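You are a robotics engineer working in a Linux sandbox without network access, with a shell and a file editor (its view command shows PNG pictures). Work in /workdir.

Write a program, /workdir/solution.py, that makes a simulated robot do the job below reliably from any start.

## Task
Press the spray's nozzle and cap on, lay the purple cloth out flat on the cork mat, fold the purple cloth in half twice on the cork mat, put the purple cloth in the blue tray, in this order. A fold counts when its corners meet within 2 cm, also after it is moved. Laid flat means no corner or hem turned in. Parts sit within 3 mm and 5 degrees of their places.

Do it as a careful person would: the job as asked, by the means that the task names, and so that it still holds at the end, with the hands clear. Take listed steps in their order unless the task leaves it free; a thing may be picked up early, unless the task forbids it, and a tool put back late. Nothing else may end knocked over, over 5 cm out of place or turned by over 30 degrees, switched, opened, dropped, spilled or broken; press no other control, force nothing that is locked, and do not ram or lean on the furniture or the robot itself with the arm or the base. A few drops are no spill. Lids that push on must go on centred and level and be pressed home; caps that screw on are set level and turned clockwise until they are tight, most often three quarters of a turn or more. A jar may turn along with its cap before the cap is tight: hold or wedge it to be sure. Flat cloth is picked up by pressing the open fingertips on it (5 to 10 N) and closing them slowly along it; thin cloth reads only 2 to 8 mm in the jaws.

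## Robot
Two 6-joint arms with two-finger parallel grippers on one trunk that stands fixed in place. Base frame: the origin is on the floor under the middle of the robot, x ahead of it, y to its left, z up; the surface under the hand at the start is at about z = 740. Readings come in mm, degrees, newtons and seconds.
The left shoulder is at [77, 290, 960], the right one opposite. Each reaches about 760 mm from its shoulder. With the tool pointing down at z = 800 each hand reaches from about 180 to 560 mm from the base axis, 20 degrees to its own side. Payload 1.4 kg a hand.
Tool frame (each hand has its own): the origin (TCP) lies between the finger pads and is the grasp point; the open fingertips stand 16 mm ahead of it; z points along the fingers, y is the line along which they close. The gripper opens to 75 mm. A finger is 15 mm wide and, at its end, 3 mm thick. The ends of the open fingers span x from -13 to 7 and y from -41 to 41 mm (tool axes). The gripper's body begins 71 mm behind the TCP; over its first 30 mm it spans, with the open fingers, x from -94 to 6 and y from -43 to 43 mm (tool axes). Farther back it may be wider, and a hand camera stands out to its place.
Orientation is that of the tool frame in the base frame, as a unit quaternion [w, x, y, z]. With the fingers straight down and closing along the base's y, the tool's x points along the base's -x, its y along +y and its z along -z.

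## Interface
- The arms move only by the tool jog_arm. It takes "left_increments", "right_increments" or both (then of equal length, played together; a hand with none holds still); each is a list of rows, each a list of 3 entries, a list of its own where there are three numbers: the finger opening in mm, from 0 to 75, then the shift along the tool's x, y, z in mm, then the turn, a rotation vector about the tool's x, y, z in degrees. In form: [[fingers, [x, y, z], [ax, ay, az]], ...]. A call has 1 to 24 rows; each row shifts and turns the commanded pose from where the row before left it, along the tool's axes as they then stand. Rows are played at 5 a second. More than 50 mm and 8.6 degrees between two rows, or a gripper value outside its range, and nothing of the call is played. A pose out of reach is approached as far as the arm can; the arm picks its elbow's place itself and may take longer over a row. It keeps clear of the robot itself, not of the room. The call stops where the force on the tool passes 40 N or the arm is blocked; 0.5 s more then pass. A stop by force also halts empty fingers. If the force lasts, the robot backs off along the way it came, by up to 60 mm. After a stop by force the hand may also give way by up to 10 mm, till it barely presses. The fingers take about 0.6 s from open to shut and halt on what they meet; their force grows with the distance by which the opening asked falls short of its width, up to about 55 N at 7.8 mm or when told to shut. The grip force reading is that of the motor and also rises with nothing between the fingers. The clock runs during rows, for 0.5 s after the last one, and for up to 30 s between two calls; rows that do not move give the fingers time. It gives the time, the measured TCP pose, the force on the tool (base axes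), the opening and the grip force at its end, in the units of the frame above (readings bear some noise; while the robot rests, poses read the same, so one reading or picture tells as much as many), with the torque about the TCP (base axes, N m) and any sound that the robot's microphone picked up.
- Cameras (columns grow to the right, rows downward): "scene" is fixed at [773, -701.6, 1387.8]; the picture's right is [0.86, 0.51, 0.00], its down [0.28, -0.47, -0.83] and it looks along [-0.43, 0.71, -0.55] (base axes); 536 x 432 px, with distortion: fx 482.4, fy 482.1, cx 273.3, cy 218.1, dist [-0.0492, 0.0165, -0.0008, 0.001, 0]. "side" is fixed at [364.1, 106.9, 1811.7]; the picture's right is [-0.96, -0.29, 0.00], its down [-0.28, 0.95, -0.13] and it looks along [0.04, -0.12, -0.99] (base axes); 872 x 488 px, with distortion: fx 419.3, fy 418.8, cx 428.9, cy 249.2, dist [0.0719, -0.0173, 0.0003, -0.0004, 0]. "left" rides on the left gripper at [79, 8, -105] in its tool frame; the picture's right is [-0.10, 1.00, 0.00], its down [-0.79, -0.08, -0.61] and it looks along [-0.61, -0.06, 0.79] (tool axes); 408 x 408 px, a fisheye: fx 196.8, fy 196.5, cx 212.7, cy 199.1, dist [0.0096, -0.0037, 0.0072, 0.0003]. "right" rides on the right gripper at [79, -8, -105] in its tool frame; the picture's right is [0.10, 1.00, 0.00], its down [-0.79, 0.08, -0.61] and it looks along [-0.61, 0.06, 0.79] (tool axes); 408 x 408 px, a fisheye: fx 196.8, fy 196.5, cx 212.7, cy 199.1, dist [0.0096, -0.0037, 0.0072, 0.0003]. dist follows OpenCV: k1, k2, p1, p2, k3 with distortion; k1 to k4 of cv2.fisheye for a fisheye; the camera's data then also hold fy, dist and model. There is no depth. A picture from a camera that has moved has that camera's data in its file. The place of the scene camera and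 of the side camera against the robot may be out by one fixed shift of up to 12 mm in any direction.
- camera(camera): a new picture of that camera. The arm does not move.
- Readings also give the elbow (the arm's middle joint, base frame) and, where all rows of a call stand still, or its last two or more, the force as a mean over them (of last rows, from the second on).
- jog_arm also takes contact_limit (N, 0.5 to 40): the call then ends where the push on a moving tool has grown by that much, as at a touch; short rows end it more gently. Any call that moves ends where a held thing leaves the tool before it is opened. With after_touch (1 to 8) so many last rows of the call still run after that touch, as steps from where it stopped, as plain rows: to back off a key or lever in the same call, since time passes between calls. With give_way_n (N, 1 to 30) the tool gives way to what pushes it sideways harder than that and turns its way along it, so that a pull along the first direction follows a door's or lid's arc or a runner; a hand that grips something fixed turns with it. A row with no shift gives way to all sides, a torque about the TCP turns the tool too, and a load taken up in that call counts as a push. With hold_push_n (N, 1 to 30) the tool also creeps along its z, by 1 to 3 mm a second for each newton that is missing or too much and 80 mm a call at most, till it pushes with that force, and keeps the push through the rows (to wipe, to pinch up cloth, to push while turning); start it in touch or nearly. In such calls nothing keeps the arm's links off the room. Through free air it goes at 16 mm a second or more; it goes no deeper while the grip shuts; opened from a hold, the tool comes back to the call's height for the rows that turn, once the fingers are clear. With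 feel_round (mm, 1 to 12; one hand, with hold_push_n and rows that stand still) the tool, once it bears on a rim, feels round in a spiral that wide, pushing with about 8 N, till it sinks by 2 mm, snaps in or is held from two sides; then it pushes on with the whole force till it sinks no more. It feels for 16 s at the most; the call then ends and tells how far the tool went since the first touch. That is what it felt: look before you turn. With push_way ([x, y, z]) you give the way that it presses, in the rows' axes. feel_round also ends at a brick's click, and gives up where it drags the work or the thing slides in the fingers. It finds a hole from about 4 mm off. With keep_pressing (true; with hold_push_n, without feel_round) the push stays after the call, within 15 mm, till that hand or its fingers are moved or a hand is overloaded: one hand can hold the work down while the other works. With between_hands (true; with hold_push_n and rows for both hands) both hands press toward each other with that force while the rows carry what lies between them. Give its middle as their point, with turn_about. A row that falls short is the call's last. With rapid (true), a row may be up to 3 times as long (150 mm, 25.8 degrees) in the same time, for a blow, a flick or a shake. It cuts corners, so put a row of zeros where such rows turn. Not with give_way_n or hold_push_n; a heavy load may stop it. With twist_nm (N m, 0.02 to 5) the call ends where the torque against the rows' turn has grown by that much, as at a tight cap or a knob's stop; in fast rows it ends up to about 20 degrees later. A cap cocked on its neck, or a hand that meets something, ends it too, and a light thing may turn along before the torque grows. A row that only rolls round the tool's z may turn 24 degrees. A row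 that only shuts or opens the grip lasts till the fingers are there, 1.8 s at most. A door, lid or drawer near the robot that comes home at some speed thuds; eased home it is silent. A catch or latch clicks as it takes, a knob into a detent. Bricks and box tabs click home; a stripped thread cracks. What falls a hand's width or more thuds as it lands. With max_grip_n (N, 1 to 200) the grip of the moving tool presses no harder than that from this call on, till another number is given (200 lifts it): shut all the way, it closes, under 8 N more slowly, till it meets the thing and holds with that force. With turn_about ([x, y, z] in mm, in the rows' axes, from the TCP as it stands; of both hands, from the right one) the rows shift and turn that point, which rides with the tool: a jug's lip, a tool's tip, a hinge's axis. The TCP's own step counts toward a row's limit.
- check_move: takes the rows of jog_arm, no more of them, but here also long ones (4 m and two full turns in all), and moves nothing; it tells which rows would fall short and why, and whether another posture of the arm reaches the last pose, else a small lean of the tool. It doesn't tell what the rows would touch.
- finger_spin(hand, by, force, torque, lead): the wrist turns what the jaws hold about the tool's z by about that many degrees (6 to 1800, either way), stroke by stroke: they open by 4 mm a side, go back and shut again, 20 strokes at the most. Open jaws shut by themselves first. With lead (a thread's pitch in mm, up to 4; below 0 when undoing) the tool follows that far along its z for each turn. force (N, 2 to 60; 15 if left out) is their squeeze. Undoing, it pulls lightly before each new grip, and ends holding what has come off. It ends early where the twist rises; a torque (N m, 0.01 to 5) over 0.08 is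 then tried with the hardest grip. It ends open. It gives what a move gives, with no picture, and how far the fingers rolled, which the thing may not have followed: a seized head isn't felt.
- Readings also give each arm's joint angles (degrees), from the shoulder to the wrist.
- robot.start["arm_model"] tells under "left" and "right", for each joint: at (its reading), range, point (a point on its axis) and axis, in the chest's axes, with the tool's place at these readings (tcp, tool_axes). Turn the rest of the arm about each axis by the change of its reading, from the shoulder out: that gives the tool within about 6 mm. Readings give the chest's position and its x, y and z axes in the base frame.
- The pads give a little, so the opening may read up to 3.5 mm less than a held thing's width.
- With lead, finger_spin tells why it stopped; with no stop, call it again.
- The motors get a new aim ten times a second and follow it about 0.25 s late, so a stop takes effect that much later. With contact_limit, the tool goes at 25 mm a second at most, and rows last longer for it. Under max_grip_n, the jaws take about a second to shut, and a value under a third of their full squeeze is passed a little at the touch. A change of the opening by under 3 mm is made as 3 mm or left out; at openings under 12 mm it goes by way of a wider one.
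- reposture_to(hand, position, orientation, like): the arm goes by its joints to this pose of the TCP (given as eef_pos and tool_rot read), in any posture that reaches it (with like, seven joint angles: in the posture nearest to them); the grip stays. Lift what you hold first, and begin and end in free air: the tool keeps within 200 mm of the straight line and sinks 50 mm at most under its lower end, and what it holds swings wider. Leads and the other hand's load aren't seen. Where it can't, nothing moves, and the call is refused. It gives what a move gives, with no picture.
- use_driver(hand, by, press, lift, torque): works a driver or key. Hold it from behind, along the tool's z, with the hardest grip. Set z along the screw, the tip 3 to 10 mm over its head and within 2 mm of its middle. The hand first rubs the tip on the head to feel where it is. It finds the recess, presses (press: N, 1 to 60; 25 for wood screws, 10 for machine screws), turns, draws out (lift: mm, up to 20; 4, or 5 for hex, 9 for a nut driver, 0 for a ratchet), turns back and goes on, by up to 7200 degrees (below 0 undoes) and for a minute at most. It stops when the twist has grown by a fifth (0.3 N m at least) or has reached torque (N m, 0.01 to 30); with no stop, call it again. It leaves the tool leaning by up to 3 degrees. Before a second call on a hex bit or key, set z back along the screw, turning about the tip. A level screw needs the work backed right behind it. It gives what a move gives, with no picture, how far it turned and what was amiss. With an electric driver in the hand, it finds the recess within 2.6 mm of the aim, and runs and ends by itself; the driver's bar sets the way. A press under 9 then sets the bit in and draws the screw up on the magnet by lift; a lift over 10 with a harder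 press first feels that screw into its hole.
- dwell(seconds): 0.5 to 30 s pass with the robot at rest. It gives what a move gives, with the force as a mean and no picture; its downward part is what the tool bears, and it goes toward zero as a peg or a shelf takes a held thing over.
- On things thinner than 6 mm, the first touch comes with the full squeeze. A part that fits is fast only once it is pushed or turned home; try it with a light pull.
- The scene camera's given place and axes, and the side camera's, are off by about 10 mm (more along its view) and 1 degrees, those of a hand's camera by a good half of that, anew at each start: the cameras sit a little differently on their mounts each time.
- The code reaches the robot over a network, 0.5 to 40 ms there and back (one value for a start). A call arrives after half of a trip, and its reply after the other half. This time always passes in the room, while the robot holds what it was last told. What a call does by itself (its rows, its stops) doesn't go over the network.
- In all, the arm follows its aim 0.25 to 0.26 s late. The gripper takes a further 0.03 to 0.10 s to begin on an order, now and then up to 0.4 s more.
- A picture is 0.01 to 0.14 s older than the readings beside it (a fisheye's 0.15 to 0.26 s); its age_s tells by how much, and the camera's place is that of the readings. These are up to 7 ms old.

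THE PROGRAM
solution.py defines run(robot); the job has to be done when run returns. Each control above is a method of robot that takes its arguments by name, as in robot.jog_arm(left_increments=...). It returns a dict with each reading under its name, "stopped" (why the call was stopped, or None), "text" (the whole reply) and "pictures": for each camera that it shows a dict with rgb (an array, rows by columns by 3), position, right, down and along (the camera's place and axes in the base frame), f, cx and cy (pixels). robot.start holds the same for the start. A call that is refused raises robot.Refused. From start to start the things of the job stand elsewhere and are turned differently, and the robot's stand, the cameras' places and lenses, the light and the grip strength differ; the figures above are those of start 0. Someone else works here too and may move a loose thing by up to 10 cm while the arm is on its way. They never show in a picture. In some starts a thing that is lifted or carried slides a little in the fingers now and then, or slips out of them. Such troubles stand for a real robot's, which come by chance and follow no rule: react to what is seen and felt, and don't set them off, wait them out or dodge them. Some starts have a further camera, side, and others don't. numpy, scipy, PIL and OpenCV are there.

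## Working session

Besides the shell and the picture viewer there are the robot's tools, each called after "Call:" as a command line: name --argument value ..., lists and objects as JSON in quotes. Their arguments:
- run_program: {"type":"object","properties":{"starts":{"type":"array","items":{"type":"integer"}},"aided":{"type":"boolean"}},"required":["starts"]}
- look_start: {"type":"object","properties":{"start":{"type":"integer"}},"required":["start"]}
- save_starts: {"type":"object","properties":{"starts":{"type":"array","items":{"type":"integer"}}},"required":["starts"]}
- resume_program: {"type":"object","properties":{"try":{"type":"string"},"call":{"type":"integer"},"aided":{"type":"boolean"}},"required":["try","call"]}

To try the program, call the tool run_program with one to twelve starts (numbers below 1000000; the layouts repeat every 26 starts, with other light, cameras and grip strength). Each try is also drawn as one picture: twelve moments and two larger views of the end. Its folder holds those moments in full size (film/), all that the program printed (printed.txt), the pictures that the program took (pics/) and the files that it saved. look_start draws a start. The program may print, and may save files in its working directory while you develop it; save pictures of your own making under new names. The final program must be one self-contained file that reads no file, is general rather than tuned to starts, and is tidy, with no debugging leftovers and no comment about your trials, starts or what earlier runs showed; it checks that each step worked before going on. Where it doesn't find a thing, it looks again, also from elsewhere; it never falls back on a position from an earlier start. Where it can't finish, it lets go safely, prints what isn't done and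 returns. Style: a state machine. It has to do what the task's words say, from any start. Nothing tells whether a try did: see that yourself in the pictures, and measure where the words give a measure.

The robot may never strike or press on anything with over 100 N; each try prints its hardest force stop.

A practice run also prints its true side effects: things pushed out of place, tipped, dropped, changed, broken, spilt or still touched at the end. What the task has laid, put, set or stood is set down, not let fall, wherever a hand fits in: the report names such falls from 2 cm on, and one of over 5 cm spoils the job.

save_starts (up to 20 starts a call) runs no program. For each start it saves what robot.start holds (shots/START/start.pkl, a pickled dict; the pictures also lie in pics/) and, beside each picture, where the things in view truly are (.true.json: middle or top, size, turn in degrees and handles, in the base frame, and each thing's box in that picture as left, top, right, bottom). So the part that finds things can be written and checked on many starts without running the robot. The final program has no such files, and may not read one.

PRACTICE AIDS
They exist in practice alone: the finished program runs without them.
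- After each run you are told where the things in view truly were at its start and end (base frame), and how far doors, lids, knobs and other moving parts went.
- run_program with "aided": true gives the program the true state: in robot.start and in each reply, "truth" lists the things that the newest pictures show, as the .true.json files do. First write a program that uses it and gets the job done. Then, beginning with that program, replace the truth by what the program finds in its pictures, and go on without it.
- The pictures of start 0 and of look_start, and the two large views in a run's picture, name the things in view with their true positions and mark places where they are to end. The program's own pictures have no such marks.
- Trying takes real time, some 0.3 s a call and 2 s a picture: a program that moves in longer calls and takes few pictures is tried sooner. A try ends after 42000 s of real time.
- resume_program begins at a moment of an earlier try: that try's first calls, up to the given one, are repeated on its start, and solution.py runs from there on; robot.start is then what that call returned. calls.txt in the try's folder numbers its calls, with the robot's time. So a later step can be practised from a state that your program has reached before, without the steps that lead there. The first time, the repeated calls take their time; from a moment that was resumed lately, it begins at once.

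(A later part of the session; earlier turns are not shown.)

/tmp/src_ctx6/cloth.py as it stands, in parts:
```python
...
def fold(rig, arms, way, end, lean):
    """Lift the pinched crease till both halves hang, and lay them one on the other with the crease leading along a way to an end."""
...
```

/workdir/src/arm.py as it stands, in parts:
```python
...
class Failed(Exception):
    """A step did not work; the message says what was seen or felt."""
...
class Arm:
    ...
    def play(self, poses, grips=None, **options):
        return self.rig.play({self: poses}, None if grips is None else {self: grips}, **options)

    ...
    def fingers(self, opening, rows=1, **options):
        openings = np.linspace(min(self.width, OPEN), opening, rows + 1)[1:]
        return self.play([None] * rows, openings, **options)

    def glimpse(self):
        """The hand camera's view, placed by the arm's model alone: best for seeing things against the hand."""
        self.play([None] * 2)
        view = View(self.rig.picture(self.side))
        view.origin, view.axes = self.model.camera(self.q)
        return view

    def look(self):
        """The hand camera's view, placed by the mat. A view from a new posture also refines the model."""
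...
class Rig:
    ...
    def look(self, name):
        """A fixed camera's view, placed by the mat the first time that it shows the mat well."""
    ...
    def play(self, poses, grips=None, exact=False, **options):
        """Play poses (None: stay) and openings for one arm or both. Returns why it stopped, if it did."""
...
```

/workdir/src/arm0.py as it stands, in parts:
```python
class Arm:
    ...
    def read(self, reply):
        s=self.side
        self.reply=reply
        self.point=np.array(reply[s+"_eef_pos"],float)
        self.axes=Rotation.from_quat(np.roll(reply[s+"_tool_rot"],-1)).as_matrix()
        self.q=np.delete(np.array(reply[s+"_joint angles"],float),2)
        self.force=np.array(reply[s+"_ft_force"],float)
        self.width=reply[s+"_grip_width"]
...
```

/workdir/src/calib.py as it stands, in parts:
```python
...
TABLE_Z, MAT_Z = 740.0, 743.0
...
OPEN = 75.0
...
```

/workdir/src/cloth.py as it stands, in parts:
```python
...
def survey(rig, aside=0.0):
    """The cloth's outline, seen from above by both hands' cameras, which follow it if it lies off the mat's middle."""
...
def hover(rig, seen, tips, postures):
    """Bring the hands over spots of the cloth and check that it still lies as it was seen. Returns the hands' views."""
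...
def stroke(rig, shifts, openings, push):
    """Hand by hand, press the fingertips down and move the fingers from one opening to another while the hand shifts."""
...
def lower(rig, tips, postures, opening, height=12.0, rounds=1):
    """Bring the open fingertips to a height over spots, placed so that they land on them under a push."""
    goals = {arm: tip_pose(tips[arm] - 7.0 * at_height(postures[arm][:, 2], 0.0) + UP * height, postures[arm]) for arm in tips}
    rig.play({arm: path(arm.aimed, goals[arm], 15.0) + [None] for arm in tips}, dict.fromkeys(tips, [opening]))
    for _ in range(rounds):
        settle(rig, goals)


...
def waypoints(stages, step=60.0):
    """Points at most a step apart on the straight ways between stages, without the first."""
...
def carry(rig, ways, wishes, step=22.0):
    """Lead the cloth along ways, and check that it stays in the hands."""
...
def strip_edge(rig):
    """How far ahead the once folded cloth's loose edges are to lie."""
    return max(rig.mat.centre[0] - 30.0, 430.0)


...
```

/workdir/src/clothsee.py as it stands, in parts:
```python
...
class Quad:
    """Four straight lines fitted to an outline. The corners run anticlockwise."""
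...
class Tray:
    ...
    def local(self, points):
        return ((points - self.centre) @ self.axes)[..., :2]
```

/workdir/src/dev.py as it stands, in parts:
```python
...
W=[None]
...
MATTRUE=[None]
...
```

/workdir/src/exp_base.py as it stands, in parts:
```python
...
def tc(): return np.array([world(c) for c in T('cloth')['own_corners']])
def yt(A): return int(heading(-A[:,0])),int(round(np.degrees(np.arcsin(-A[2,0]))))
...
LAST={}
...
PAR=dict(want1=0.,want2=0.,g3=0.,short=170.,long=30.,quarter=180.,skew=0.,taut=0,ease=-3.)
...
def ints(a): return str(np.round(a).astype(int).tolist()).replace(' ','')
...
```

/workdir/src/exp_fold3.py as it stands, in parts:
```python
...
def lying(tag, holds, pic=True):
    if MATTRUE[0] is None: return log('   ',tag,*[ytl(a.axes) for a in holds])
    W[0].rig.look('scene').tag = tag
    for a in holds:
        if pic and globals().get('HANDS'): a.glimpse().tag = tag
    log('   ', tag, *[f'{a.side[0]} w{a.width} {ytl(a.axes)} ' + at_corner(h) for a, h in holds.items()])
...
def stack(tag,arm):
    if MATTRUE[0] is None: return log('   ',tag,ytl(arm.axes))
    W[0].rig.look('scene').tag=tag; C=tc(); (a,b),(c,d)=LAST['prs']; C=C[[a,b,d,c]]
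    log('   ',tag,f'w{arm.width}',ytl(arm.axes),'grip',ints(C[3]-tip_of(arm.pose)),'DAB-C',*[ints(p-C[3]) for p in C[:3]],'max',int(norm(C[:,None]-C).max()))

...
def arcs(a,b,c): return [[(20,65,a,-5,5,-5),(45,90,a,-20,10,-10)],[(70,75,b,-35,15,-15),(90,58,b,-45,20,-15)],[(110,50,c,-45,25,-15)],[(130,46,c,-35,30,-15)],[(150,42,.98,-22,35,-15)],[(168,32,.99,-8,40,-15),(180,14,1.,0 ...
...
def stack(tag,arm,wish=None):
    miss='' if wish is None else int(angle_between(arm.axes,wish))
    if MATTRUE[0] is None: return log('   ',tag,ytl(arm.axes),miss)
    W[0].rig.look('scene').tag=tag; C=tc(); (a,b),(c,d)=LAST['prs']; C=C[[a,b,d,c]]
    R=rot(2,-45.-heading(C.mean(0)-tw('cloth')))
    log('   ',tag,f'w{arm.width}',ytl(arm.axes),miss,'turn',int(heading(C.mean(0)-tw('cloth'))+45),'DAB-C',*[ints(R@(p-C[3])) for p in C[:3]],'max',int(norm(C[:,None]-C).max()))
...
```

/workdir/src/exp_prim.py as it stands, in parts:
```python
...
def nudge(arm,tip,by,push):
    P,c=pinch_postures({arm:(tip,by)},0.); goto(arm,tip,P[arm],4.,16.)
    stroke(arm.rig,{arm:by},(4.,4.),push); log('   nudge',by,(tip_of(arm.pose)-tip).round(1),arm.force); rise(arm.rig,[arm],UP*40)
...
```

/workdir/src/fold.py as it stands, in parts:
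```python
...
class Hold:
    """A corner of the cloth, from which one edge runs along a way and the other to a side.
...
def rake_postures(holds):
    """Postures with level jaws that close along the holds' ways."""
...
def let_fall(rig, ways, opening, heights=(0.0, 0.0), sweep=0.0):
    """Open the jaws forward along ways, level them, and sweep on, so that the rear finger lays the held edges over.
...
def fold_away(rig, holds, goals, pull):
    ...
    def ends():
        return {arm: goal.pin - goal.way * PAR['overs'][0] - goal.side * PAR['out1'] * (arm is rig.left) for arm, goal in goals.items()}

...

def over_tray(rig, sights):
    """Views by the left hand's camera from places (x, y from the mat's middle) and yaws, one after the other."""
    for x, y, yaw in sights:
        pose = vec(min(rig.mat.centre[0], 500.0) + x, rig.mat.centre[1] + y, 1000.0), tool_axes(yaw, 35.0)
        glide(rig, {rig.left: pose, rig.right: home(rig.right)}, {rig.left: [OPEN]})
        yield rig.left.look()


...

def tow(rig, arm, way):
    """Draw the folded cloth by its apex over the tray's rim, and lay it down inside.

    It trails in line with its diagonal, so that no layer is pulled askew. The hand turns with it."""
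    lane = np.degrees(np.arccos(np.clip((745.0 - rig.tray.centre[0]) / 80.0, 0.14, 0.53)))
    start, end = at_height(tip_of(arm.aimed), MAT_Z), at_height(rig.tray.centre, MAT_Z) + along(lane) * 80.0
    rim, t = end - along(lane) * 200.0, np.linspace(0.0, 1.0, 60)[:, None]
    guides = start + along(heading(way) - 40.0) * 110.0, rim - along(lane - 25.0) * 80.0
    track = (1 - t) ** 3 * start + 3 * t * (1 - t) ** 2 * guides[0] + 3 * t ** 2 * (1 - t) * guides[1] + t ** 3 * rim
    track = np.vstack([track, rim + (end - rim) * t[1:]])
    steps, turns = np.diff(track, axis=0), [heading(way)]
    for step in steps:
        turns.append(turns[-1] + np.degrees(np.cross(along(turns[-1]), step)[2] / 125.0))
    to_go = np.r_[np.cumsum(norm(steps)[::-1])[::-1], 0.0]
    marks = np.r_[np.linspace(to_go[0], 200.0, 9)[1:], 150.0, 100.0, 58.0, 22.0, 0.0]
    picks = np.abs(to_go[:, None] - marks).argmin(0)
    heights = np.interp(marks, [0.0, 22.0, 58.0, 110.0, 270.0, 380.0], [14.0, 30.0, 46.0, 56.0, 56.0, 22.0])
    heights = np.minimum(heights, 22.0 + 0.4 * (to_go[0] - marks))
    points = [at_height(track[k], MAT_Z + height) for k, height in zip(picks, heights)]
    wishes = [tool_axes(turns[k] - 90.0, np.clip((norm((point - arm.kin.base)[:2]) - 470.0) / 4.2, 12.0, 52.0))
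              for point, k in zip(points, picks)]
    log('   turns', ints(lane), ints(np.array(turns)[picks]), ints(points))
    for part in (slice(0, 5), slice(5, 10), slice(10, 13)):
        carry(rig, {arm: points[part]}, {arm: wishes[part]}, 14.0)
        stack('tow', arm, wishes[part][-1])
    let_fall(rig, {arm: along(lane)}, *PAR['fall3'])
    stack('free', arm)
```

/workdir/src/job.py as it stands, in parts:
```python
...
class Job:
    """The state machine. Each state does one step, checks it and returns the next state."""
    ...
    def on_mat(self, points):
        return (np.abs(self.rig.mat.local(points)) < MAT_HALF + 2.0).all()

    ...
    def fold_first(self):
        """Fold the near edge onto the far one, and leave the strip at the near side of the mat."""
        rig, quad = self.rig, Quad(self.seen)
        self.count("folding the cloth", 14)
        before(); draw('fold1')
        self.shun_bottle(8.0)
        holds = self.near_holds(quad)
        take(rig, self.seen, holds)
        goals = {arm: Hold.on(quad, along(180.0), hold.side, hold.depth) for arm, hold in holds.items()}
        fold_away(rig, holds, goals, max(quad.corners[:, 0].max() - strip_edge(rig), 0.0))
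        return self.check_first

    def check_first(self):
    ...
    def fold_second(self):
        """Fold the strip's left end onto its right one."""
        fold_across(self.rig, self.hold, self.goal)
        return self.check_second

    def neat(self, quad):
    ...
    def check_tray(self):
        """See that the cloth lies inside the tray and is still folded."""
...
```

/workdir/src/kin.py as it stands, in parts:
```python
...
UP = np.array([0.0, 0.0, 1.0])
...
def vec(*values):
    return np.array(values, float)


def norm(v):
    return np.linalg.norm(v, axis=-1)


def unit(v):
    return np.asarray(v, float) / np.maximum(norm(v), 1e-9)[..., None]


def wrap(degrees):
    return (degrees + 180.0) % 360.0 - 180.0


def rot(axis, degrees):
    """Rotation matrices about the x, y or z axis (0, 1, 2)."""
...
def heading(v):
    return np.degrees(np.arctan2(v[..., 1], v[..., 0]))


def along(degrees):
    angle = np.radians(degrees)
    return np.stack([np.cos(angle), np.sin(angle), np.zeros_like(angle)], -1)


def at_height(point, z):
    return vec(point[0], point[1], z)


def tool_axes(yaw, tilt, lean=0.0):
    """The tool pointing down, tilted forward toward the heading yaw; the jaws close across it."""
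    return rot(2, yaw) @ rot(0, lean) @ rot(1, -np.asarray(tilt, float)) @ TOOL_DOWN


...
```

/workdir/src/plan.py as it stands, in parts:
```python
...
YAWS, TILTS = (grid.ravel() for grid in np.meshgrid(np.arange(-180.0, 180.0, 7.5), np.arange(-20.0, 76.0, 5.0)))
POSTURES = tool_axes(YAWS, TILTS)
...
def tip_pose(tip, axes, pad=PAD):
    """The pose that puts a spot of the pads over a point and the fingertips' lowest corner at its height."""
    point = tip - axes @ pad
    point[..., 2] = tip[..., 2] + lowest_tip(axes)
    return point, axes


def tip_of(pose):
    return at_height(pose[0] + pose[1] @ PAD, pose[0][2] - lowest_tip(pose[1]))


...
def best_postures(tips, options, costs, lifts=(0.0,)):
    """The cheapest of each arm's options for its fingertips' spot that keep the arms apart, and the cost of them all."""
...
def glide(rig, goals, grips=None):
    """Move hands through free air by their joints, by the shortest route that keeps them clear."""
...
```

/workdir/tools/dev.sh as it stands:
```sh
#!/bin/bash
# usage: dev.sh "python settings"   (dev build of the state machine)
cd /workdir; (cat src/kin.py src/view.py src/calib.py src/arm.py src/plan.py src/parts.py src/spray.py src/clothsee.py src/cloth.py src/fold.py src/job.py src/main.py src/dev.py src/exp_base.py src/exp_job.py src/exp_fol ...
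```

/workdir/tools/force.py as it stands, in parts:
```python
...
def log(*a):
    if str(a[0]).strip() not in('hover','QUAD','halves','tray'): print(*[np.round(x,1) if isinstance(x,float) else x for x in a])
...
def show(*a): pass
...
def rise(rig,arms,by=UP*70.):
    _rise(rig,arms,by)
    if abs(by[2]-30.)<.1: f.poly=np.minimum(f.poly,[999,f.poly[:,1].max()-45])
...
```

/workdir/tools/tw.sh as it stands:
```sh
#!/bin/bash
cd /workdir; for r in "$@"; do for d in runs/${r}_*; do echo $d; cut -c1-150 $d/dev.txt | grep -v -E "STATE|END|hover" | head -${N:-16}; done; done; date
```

```bash
cd /workdir && cp src/fold.py src/fold_ctx18.py && cp src/job.py src/job_ctx18.py && python3 - <<'E'
s=open('src/fold.py').read()
i=s.index('def tow(rig')
s=s[:i]+'''def tow(rig, arm, way):
    """Draw the folded cloth by its apex over the tray's corner, and lay it down inside.

    It trails in line with its diagonal, so that no layer is pulled askew. The hand turns with it."""
    start, stages = tip_of(arm.aimed), []
    for x, y, z in PAR['track']:
        stages.append(at_height(rig.tray.centre, MAT_Z) + rig.tray.axes @ vec(min(x, 746.0 - rig.tray.centre[0]), y, z))
    track = np.array(waypoints([start, start + along(heading(way) - 50.0) * 40.0 + UP * 22.0] + stages, 5.0))
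    turns = [heading(way)]
    for step in np.diff(track, axis=0):
        turns.append(turns[-1] + np.degrees(np.cross(along(turns[-1]), step)[2] / 125.0))
    yaws = np.maximum(np.array(turns) - 90.0, np.interp(rig.tray.local(track)[:, 1], *PAR['yaws']))
    tilts = np.clip((norm((track - arm.kin.base)[:, :2]) - 470.0) / 4.2, 12.0, 52.0)
    picks = np.arange(len(track))[::-8][::-1]
    log('   turns', ints(np.array(turns)[picks]), ints(yaws[picks]))
    for part in np.split(picks, np.searchsorted(rig.tray.local(track[picks])[:, 1], PAR['parts'])):
        carry(rig, {arm: track[part]}, {arm: tool_axes(yaws[part], tilts[part])}, 14.0)
        stack('tow', arm, tool_axes(yaws[part[-1]], tilts[part[-1]]))
    let_fall(rig, {arm: along(90.0)}, *PAR['fall3'])
    stack('free', arm)
'''
i=s.index('def over_tray')
s=s[:i]+'''def square_up(rig, seen, arm, toward):
    """Close the jaws on the folded cloth's loose corner from both sides, which draws its layers' corners together."""
    quad = Quad(seen)
    way = unit(quad.corners[(quad.corners @ toward).argmax()] - quad.corners[(quad.corners @ toward).argmin()])
    across, reach = np.cross(UP, way), seen.points @ way
    for depth in np.arange(PAR['depth4'], 8.0, -2.0):
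        sides = seen.points[reach > reach.max() - depth] @ across
        if np.ptp(sides) < OPEN - 8.0:
            break
    spot = at_height(way * (reach.max() - depth + 5.0) + across * (sides.min() + sides.max()) / 2.0, MAT_Z)
    tips, postures, cost = rake_postures({arm: Hold(spot, across, way, 0.0, 0.0)})
    log('   square', depth, round(np.ptp(sides)), round(cost), yt(postures[arm]))
    if cost > 1000.0:
        return
    hover(rig, seen, tips, postures)
    lower(rig, tips, postures, OPEN, 26.0, 2)
    nip('open', arm, way)
    last = OPEN
    for less in PAR['less']:
        stroke(rig, {arm: np.zeros(3)}, (last, max(2.0 * depth - less, 8.0)), 2.0)
        last = max(2.0 * depth - less, 8.0)
        nip('nip', arm, way)
    arm.fingers(2.0 * depth + 10.0, 3)
    rise(rig, [arm])
    nip('off', arm, way)


'''+s[i:]
open('src/fold.py','w').write(s)
E
cat >> src/exp_fold3.py <<'E'
CORNER=[(-230,-215,24),(-150,-146,52),(-70,-70,52),(22,22,40),(12,80,30)]
ASIDE=[(-190,-260,24),(-60,-190,44),(0,-110,54),(12,-20,48),(10,80,30)]
PAR.update(track=CORNER,yaws=((-150.,20.,70.),(-60.,-20.,0.)),parts=(-130.,-10.),depth4=24.,less=(-8.,4.,16.,28.))
def nip(tag,arm,way):
    if MATTRUE[0] is None: return log('   ',tag,arm.width)
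    W[0].rig.look('scene').tag=tag; C=tc(); (a,b),(c,d)=LAST['prs']; C=C[[a,b,d,c]]
    if globals().get('HANDS'): arm.glimpse().tag=tag
    log('   ',tag,f'w{arm.width}',round(arm.force[2]),'DABC',*[ints(rot(2,-heading(way))@(p-at_height(tip_of(arm.pose),743))) for p in C],'max',int(norm(C[:,None]-C).max()),int(norm((C[:,None]-C)[...,:2]).max()))
E
cat > src/exp_sq.py <<'E'
_stow=Job.stow_cloth
def stow_cloth(self):
    square_up(self.rig,self.seen,self.right,along(-45.))
    self.seen=survey(self.rig); show(self.seen,Quad(self.seen),'fold2')
    _stow(self); self.check_tray()
    square_up(self.rig,self.seen,self.left,along(-115.))
    self.check_tray()
Job.stow_cloth=stow_cloth
E
EXTRA=src/exp_sq.py tools/dev.sh "SPY=1;HANDS=1;NOREC=1;TMAX=1100;PAR.update(short=190,quarter=220)"; tools/py tools/force.py 2,18,19,17,10 stow_cloth quarter 2>&1 | cut -c1-160 | head -80
```

```text
===== 2 [388. -20. 743.]
   square 24.0 49 14 (-44, 12)
    open 75.0
    nip 56.0
    nip 44.0
    nip 32.0
    nip 20.0
    off 58.0
    before (44, 13, 0) 
    rake (44, 13, 0) 
   turns [127,110,94,78,65,57,52,50,48,54,66] [37,20,4,-12,-25,-33,-38,-33,-24,-11,0]
    tow (-24, 12, 0) 0
    tow (-33, 12, 0) 0
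    tow (0, 17, 0) 0
    free (0, 17, 0) 
the cloth does not lie folded in the tray: laying it out again
   square 22.0 64 13 (-121, 12)
    open 75.0
    nip 52.0
    nip 40.0
    nip 28.0
    nip 16.0
    off 54.0
the cloth does not lie folded in the tray: laying it out again
>> stow_cloth -> None cpu 6.3
===== 18 [438.  30. 743.]
   square 24.0 50 15 (-44, 12)
    open 75.0
    nip 56.0
    nip 44.0
    nip 32.0
    nip 20.0
    off 58.0
    before (45, 12, 0) 
    rake (45, 12, 0) 
   turns [132,115,93,77,65,56,52,49,47,46,53,65] [42,25,3,-13,-25,-34,-38,-41,-33,-24,-11,0]
    tow (-33, 12, 0) 0
    tow (-33, 16, 0) 0
    tow (0, 31, 0) 0
    free (0, 31, 0) 
the cloth does not lie folded in the tray: laying it out again
   square 24.0 42 9 (-90, 15)
    open 75.0
    nip 56.0
    nip 44.0
    nip 32.0
    nip 20.0
    off 58.0
the cloth does not lie folded in the tray: laying it out again
>> stow_cloth -> None cpu 5.8
===== 19 [488. -70. 743.]
   square 24.0 50 12 (-44, 12)
    open 75.0
    nip 56.0
    nip 44.0
    nip 32.0
    nip 20.0
    off 58.0
    before (44, 12, 0) 
    rake (44, 12, 0) 
   turns [130,113,93,76,64,56,51,48,47,46,53,65] [40,23,3,-14,-26,-34,-39,-42,-33,-24,-11,0]
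    tow (-34, 12, 0) 0
    tow (-33, 28, 0) 0
    tow (0, 39, 0) 0
    free (0, 39, 0) 
the cloth does not lie folded in the tray: laying it out again
   square 24.0 43 28 (-90, 38)
    open 75.0
    nip 56.0
    nip 44.0
    nip 32.0
    nip 20.0
    off 58.0
the cloth does not lie folded in the tray: laying it out again
>> stow_cloth -> None cpu 5.7
===== 17 [538. -70. 743.]
   square 24.0 51 12 (-44, 12)
    open 75.0
    nip 56.0
    nip 44.0
```

Call:
resume_program --try "114_start19" --call 477 --aided true

```text
start 19: the program ran to its end; ended at 668 s after 77 calls; force stops 0; side effects: none; picture: runs/115_start19/film.png
truly, at the start (base frame, mm): screen spray bottle middle [672.0, -320.0, 797.0], turned -100.0 degrees; black spray nozzle middle [499.0, -357.0, 748.0], turned 77.0 degrees; teal spray cap middle [400.0, -345.0, 753.0], turned -159.0 degrees; purple cloth middle [443.0, 279.0, 760.0], its own corners [[512.0, 337.0, 746.0], [509.0, 250.0, 741.0], [369.0, 229.0, 741.0], [363.0, 367.0, 741.0]], 28% lying open; cork mat top [488.0, -70.0, 743.0], turned -90.0 degrees; blue tray top [683.0, 260.0, 744.0], turned -90.0 degrees; new display middle [441.0, -456.0, 755.0], turned -90.0 degrees; cracked display middle [508.0, -607.0, 775.0], turned -90.0 degrees; small parts board middle [513.0, -456.0, 746.0], turned -90.0 degrees; blue keypad cover middle [508.0, -633.0, 777.0], turned -90.0 degrees
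truly, at the end (base frame, mm): screen spray bottle middle [664.0, -316.0, 797.0], turned -100.0 degrees; teal spray cap middle [664.0, -316.0, 850.0], turned 75.0 degrees; purple cloth middle [704.0, 260.0, 752.0], its own corners [[704.0, 176.0, 748.0], [707.0, 154.0, 753.0], [713.0, 162.0, 745.0], [724.0, 175.0, 745.0]], 27% lying open; cork mat top [488.0, -70.0, 743.0], turned -90.0 degrees; blue tray top [683.0, 260.0, 744.0], turned -90.0 degrees; blue tray middle [683.0, 260.0, 755.0], turned -90.0 degrees; new display middle [441.0, -456.0, 755.0], turned -90.0 degrees; small parts board middle [513.0, -456.0, 746.0], turned -90.0 degrees; cracked display middle [508.0, -607.0, 775.0], turned -90.0 degrees
```

```bash
cd /workdir && N=50 tools/tw.sh 115
```

```text
runs/115_start19
[482]    square 18.0 65 12 (-44, 12)
[492]     open w75.0 0 DABC [12,0,7] [16,14,1] [4,25,1] [8,7,3] max 27 26
[496]     nip w44.1 1 DABC [12,-1,7] [15,12,1] [3,24,1] [7,5,3] max 27 26
[500]     nip w31.5 4 DABC [9,-5,5] [17,10,1] [3,23,0] [6,2,1] max 28 28
[504]     nip w18.7 3 DABC [11,-7,9] [17,9,1] [3,17,0] [6,-1,1] max 27 25
[508]     nip w8.4 3 DABC [14,1,8] [18,5,1] [3,16,1] [5,0,1] max 20 19
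[513]     off w46.2 -1 DABC [21,13,1] [19,21,1] [5,32,1] [9,13,2] max 24 24
[518]    QUAD fold2 area 0.25 sides [137.9 146.  154.4 163.1] gaps [11.8  9.8  5.3  9.4] wob 8.4
[518]    TRUE fold2 0.27 top 780.0 sides [12.  8. 17. 19.] z [2. 1. 1. 1.]
[518]    MISS2 fold2 max 24 first ['[-4,-7,0]', '[-11,-16,1]'] second ['[-9,8,1]', '[-2,17,0]']
[523]    tray [200.1 329.1] [218.9 219.2] 89.64
[531]     before w39.9 (48, 13, 0)  turn 7 DAB-C [8,-9,-1] [13,-3,-1] [13,14,-1] max 24
[533]     rake w2.5 (49, 13, 0)  turn 8 DAB-C [13,-8,-1] [16,-2,-1] [16,15,-1] max 23
[533]    turns [130,110,89,74,63,55,51,48,47,46,53,65] [40,20,-1,-16,-27,-35,-39,-42,-33,-24,-11,0]
[535]     tow w2.5 (-33, 13, 0) 1 turn -70 DAB-C [12,-13,-1] [15,-3,-1] [16,14,-1] max 27
[537]     tow w2.3 (-36, 34, 5) 9 turn -67 DAB-C [20,-11,-2] [20,-2,-2] [16,15,-2] max 26
[539]     tow w2.3 (-1, 38, -1) 2 turn -40 DAB-C [16,-16,5] [16,-5,-3] [16,12,-3] max 29
[542]     free w16.4 (0, 39, -1)  turn -40 DAB-C [16,-15,5] [16,-5,-3] [16,12,-3] max 28
[548]    QUAD tray area 0.27 sides [139.4 157.3 144.3 175.2] gaps [7.7 3.3 2.3 5.4] wob 7.7
[548]    TRUE tray 0.27 top 779.0 sides [23. 13. 17. 20.] z [ 5. 10.  2.  2.]
[548]    MISS2 tray max 28 first ['[-6,-8,8]', '[-20,1,3]'] second ['[-3,22,-5]', '[11,13,0]']
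[548] PRINT the cloth does not lie folded in the tray: laying it out again
[548]    square 22.0 63 2103 (-94, 20)
[554]    QUAD tray area 0.26 sides [139.  157.2 144.6 175. ] gaps [8.  3.9 2.  5.8] wob 7.1
[554]    TRUE tray 0.27 top 779.0 sides [23. 13. 17. 20.] z [ 5. 10.  2.  2.]
[554]    MISS2 tray max 28 first ['[-6,-8,8]', '[-20,1,3]'] second ['[-3,22,-5]', '[11,13,0]']
[554] PRINT the cloth does not lie folded in the tray: laying it out again
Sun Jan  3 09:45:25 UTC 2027
```

```bash
cd /workdir && cat tools/hs.py; tools/py tools/hs.py 'open|nip|off' 115_start19
```

```text
exec(open('/workdir/tools/ck.py').read())
import re
ims=[];lab=[]
for r in sys.argv[2:]:
    S,mat=shots(r)
    for v in S:
        if v.tag and re.search(sys.argv[1],v.tag) and v.fisheye:
            ims.append(cv2.resize(v.bgr[110:290,110:310],None,fx=3,fy=3,interpolation=cv2.INTER_CUBIC)); lab.append(f'{r[-7:]} {v.n} {v.tag}')
mont(ims,'view/a.png',4,480,lab)
```

View /workdir/view/a.png

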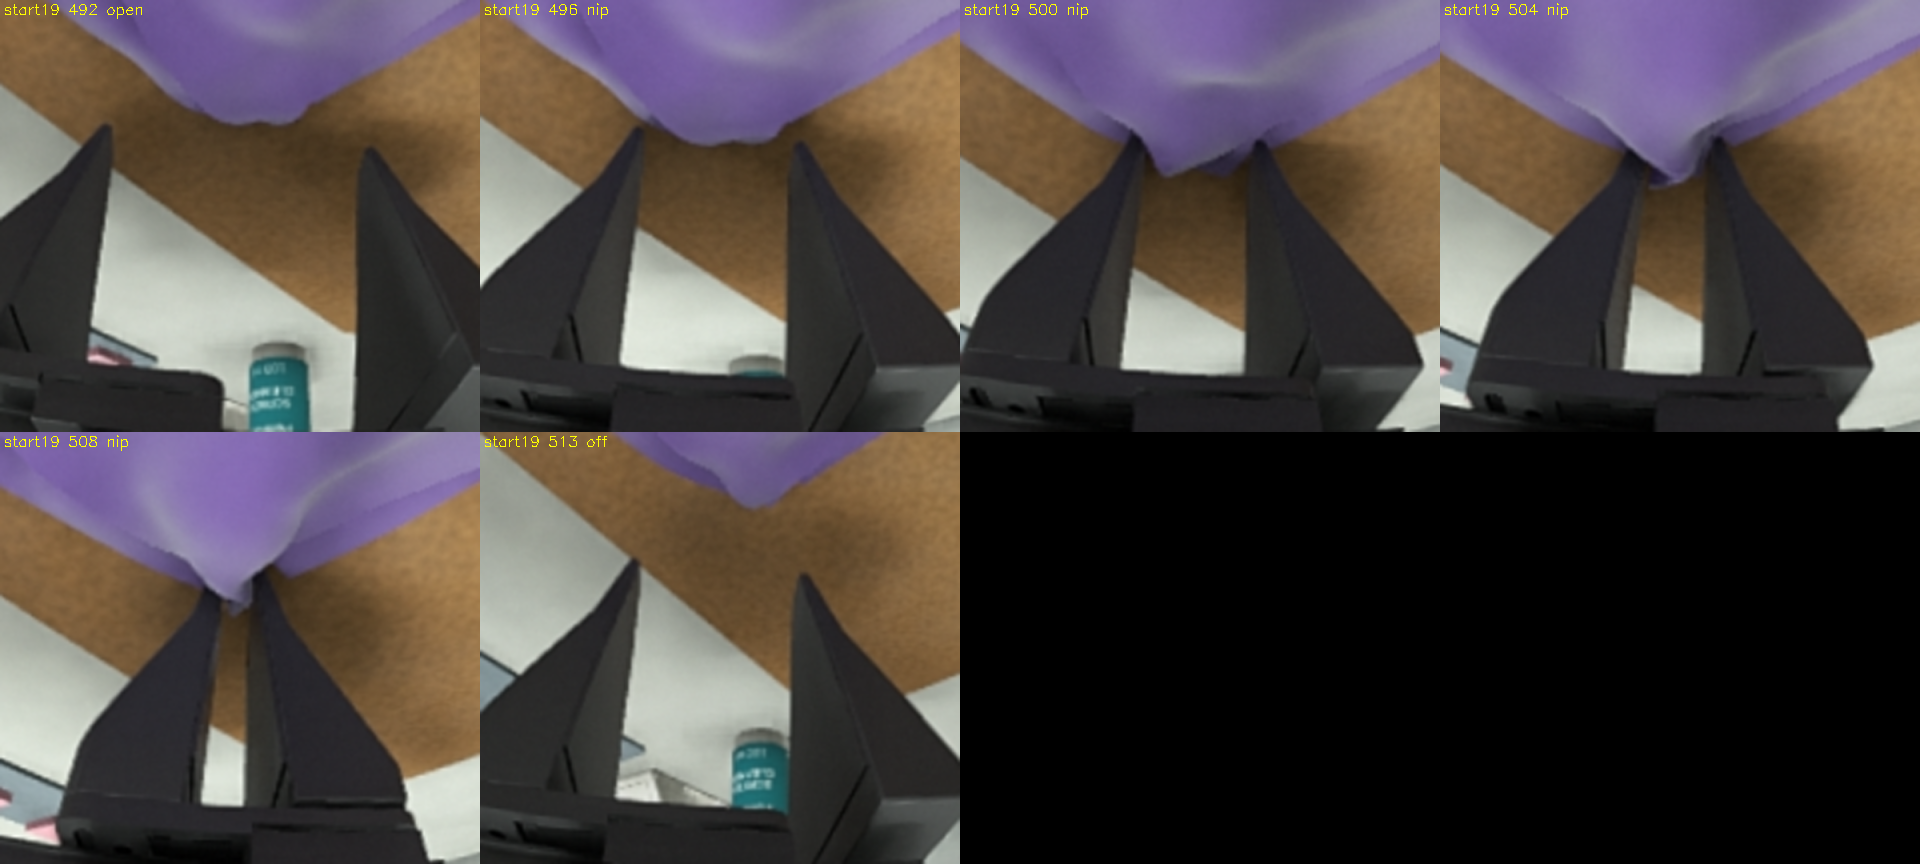

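```bash
cd /workdir
python3 - <<'E'
s=open('src/fold.py').read()
i,j=s.index('def square_up'),s.index('def over_tray')
open('src/exp_sq.py','a').write(s[i:j])
s=s[:i]+'''def nudge(rig, goals, outside, push):
    """Push edges that jut out beyond corners back till they are flush, with the sides of the fingers."""
    tips = {arm: goal.corner - goal.way * outside + goal.side * 26.0 for arm, goal in goals.items()}
    costs = {arm: np.abs(wrap(YAWS - heading(-goal.way))) + np.abs(TILTS - PAR['tilt5']) for arm, goal in goals.items()}
    postures, cost = best_postures(tips, dict.fromkeys(tips, POSTURES), costs, (0.0, 60.0))
    log('   nudge', round(cost), [yt(a) for a in postures.values()])
    if cost > 1000.0:
        raise Failed("the cloth's edge is out of reach")
    glide(rig, {arm: tip_pose(tips[arm] + UP * 60.0, postures[arm]) for arm in tips})
    lower(rig, tips, postures, 26.0, 10.0, 2)
    stroke(rig, {arm: goal.way * (outside + PAR['past']) for arm, goal in goals.items()}, (26.0, 26.0), push)
    lying('pushed', goals); log('   tips', [ints([(tip_of(a.pose) - g.corner) @ g.way, (tip_of(a.pose) - g.corner) @ g.side, tip_of(a.pose)[2] - MAT_Z, a.force[2]]) for a, g in goals.items()])
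    rig.play({arm: [(arm.point - goal.way * back + UP * up, arm.axes) for back, up in ((4.0, 3.0), (12.0, 8.0), (20.0, 25.0), (20.0, 55.0))]
              for arm, goal in goals.items()})
    lying('nudged', goals)


'''+s[j:]
s=s.replace("goal.side * PAR['out1'] * (arm is rig.left)","goal.side * PAR['out1'][arm is rig.right]")
s=s.replace('''    yaws = np.maximum(np.array(turns) - 90.0, np.interp(rig.tray.local(track)[:, 1], *PAR['yaws']))
    tilts = np.clip((norm((track - arm.kin.base)[:, :2]) - 470.0) / 4.2, 12.0, 52.0)
''','''    yaws = np.maximum(np.array(turns) - 90.0, np.interp(rig.tray.local(track)[:, 1], *PAR['yaws']))
    tilts = np.clip((norm((track - arm.kin.base)[:, :2]) - 470.0) / 4.2, 12.0, 52.0)
    wishes = np.array([tool_axes(yaw, tilt) @ rot(2, yaw + 90.0 - turn) for yaw, tilt, turn in zip(yaws, tilts, turns)])
''').replace("{arm: tool_axes(yaws[part], tilts[part])}","{arm: wishes[part]}").replace("tool_axes(yaws[part[-1]], tilts[part[-1]])","wishes[part[-1]]")
open('src/fold.py','w').write(s)
s=open('src/job.py').read()
s=s.replace('''strip_edge(rig), 0.0))
''','''strip_edge(rig), 0.0))
        nudge(rig, goals, 55.0, PAR['push5'])
''').replace('''self.hold, self.goal)
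        return self.check_second''','''self.hold, self.goal)
        nudge(self.rig, {self.right: self.goal}, 45.0, PAR['push5'])
        return self.check_second''').replace("MAT_HALF + 2.0","MAT_HALF + 6.0")
open('src/job.py','w').write(s)
E
cat >> src/exp_fold3.py <<'E'
PAR.update(out1=(3.,7.),overs=(14.,16.),tilt5=10.,past=6.,push5=3.,yaws=((-200.,-20.,70.),(-60.,-22.,0.)),track=[(-230,-215,24),(-150,-146,52),(-70,-70,52),(24,22,40),(22,78,30)])
ARC=dict(slow=arcs(.9,.92,.95),fast=[sum(arcs(.9,.92,.95)[:5],[]),arcs(.9,.92,.95)[5]])
def draw(what,*a):
    if not globals().get('DRAW'): return
    v={k:random.choice(o) for k,o in DRAW.get(what,{}).items()}
    if v: PAR.update(v); log('DRAW',what,v)
    if 'arc' in v: PAR['arc2']=ARC[v['arc']]
E
echo "NOSPRAY=1;LOOP=1;SPY=1;HANDS=1;TMAX=480;CHECK=('fold_first','take_end');PAR.update(short=190,quarter=220);DRAW=dict(fold1=dict(tilt5=[5.,25.],fall1=[(22.,(9.,5.),24.),(22.,(14.,9.),24.)]),fold2=dict(arc=['fast'],inset2=[13.,27.],tilt5=[10.,25.]))" > /tmp/fl
tools/dev.sh "$(cat /tmp/fl)"; (tools/py tools/force.py 2,17,10 fold_first flat; tools/py tools/force.py 2,12,17,10,18,3 take_end,fold_second stripy;  tools/py tools/force.py 2,12,17,10,18 stow_cloth quarter) 2>&1 | grep -v -E "arc|corner|under|far|lifted|taken|rake|pushed|nudged|down|laid|before|turns|free|pulled" | cut -c1-160 | head -90
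```

```text
===== 2 [388. -20. 743.]
DRAW fold1 {'tilt5': 25.0, 'fall1': (22.0, (9.0, 5.0), 24.0)}
   nudge 4 [(0, 25), (0, 25)]
   tips ['[9,26,2,0]', '[9,26,2,0]']
>> fold_first -> check_first cpu 3.8
===== 17 [538. -70. 743.]
DRAW fold1 {'tilt5': 5.0, 'fall1': (22.0, (9.0, 5.0), 24.0)}
   nudge 33 [(0, 20), (0, 15)]
   tips ['[8,26,2,0]', '[8,26,2,0]']
>> fold_first -> check_first cpu 3.3
===== 10 [538. -20. 743.]
DRAW fold1 {'tilt5': 25.0, 'fall1': (22.0, (14.0, 9.0), 24.0)}
   nudge 4 [(0, 25), (0, 25)]
   tips ['[9,26,2,0]', '[9,26,2,0]']
>> fold_first -> check_first cpu 3.3
===== 2 [388. -20. 743.]
>> take_end -> fold_second cpu 0.6
   lean 40.0
   nudge 1 [(-90, 10)]
   tips ['[7,26,2,0]']
>> fold_second -> check_second cpu 0.2
===== 12 [488. -20. 743.]
>> take_end -> fold_second cpu 0.6
   lean 10.0
   nudge 6 [(-90, 20)]
   tips ['[8,26,2,0]']
>> fold_second -> check_second cpu 0.3
===== 17 [538. -70. 743.]
>> take_end -> fold_second cpu 0.6
   lean 40.0
   nudge 1 [(-90, 25)]
   tips ['[9,26,2,0]']
>> fold_second -> check_second cpu 0.3
===== 10 [538. -20. 743.]
>> take_end -> fold_second cpu 0.6
   lean 5.0
   nudge 6 [(-90, 25)]
   tips ['[9,26,2,0]']
>> fold_second -> check_second cpu 0.3
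===== 18 [438.  30. 743.]
>> take_end -> fold_second cpu 0.8
   lean 40.0
   nudge 12 [(-82, 20)]
   tips ['[8,26,2,0]']
>> fold_second -> check_second cpu 0.3
===== 3 [488. -20. 743.]
>> take_end -> fold_second cpu 0.6
   lean 40.0
   nudge 6 [(-90, 20)]
   tips ['[8,26,2,0]']
>> fold_second -> check_second cpu 0.3
===== 2 [388. -20. 743.]
    tow (-24, 12, 0) 0
    tow (-40, 12, 3) 0
    tow (-28, 17, 9) 0
>> stow_cloth -> check_tray cpu 3.3
===== 12 [488. -20. 743.]
    tow (-34, 12, 0) 0
    tow (-45, 27, 8) 0
    tow (-36, 36, 19) 0
>> stow_cloth -> check_tray cpu 3.7
===== 17 [538. -70. 743.]
    tow (-34, 19, 0) 0
    tow (-46, 38, 11) 0
    tow (-40, 44, 21) 0
>> stow_cloth -> check_tray cpu 3.4
===== 10 [538. -20. 743.]
    tow (-34, 16, 0) 0
    tow (-46, 37, 10) 0
    tow (-40, 44, 21) 0
>> stow_cloth -> check_tray cpu 3.4
===== 18 [438.  30. 743.]
    tow (-33, 12, 0) 0
    tow (-43, 16, 5) 0
    tow (-32, 29, 15) 0
>> stow_cloth -> check_tray cpu 3.0
```

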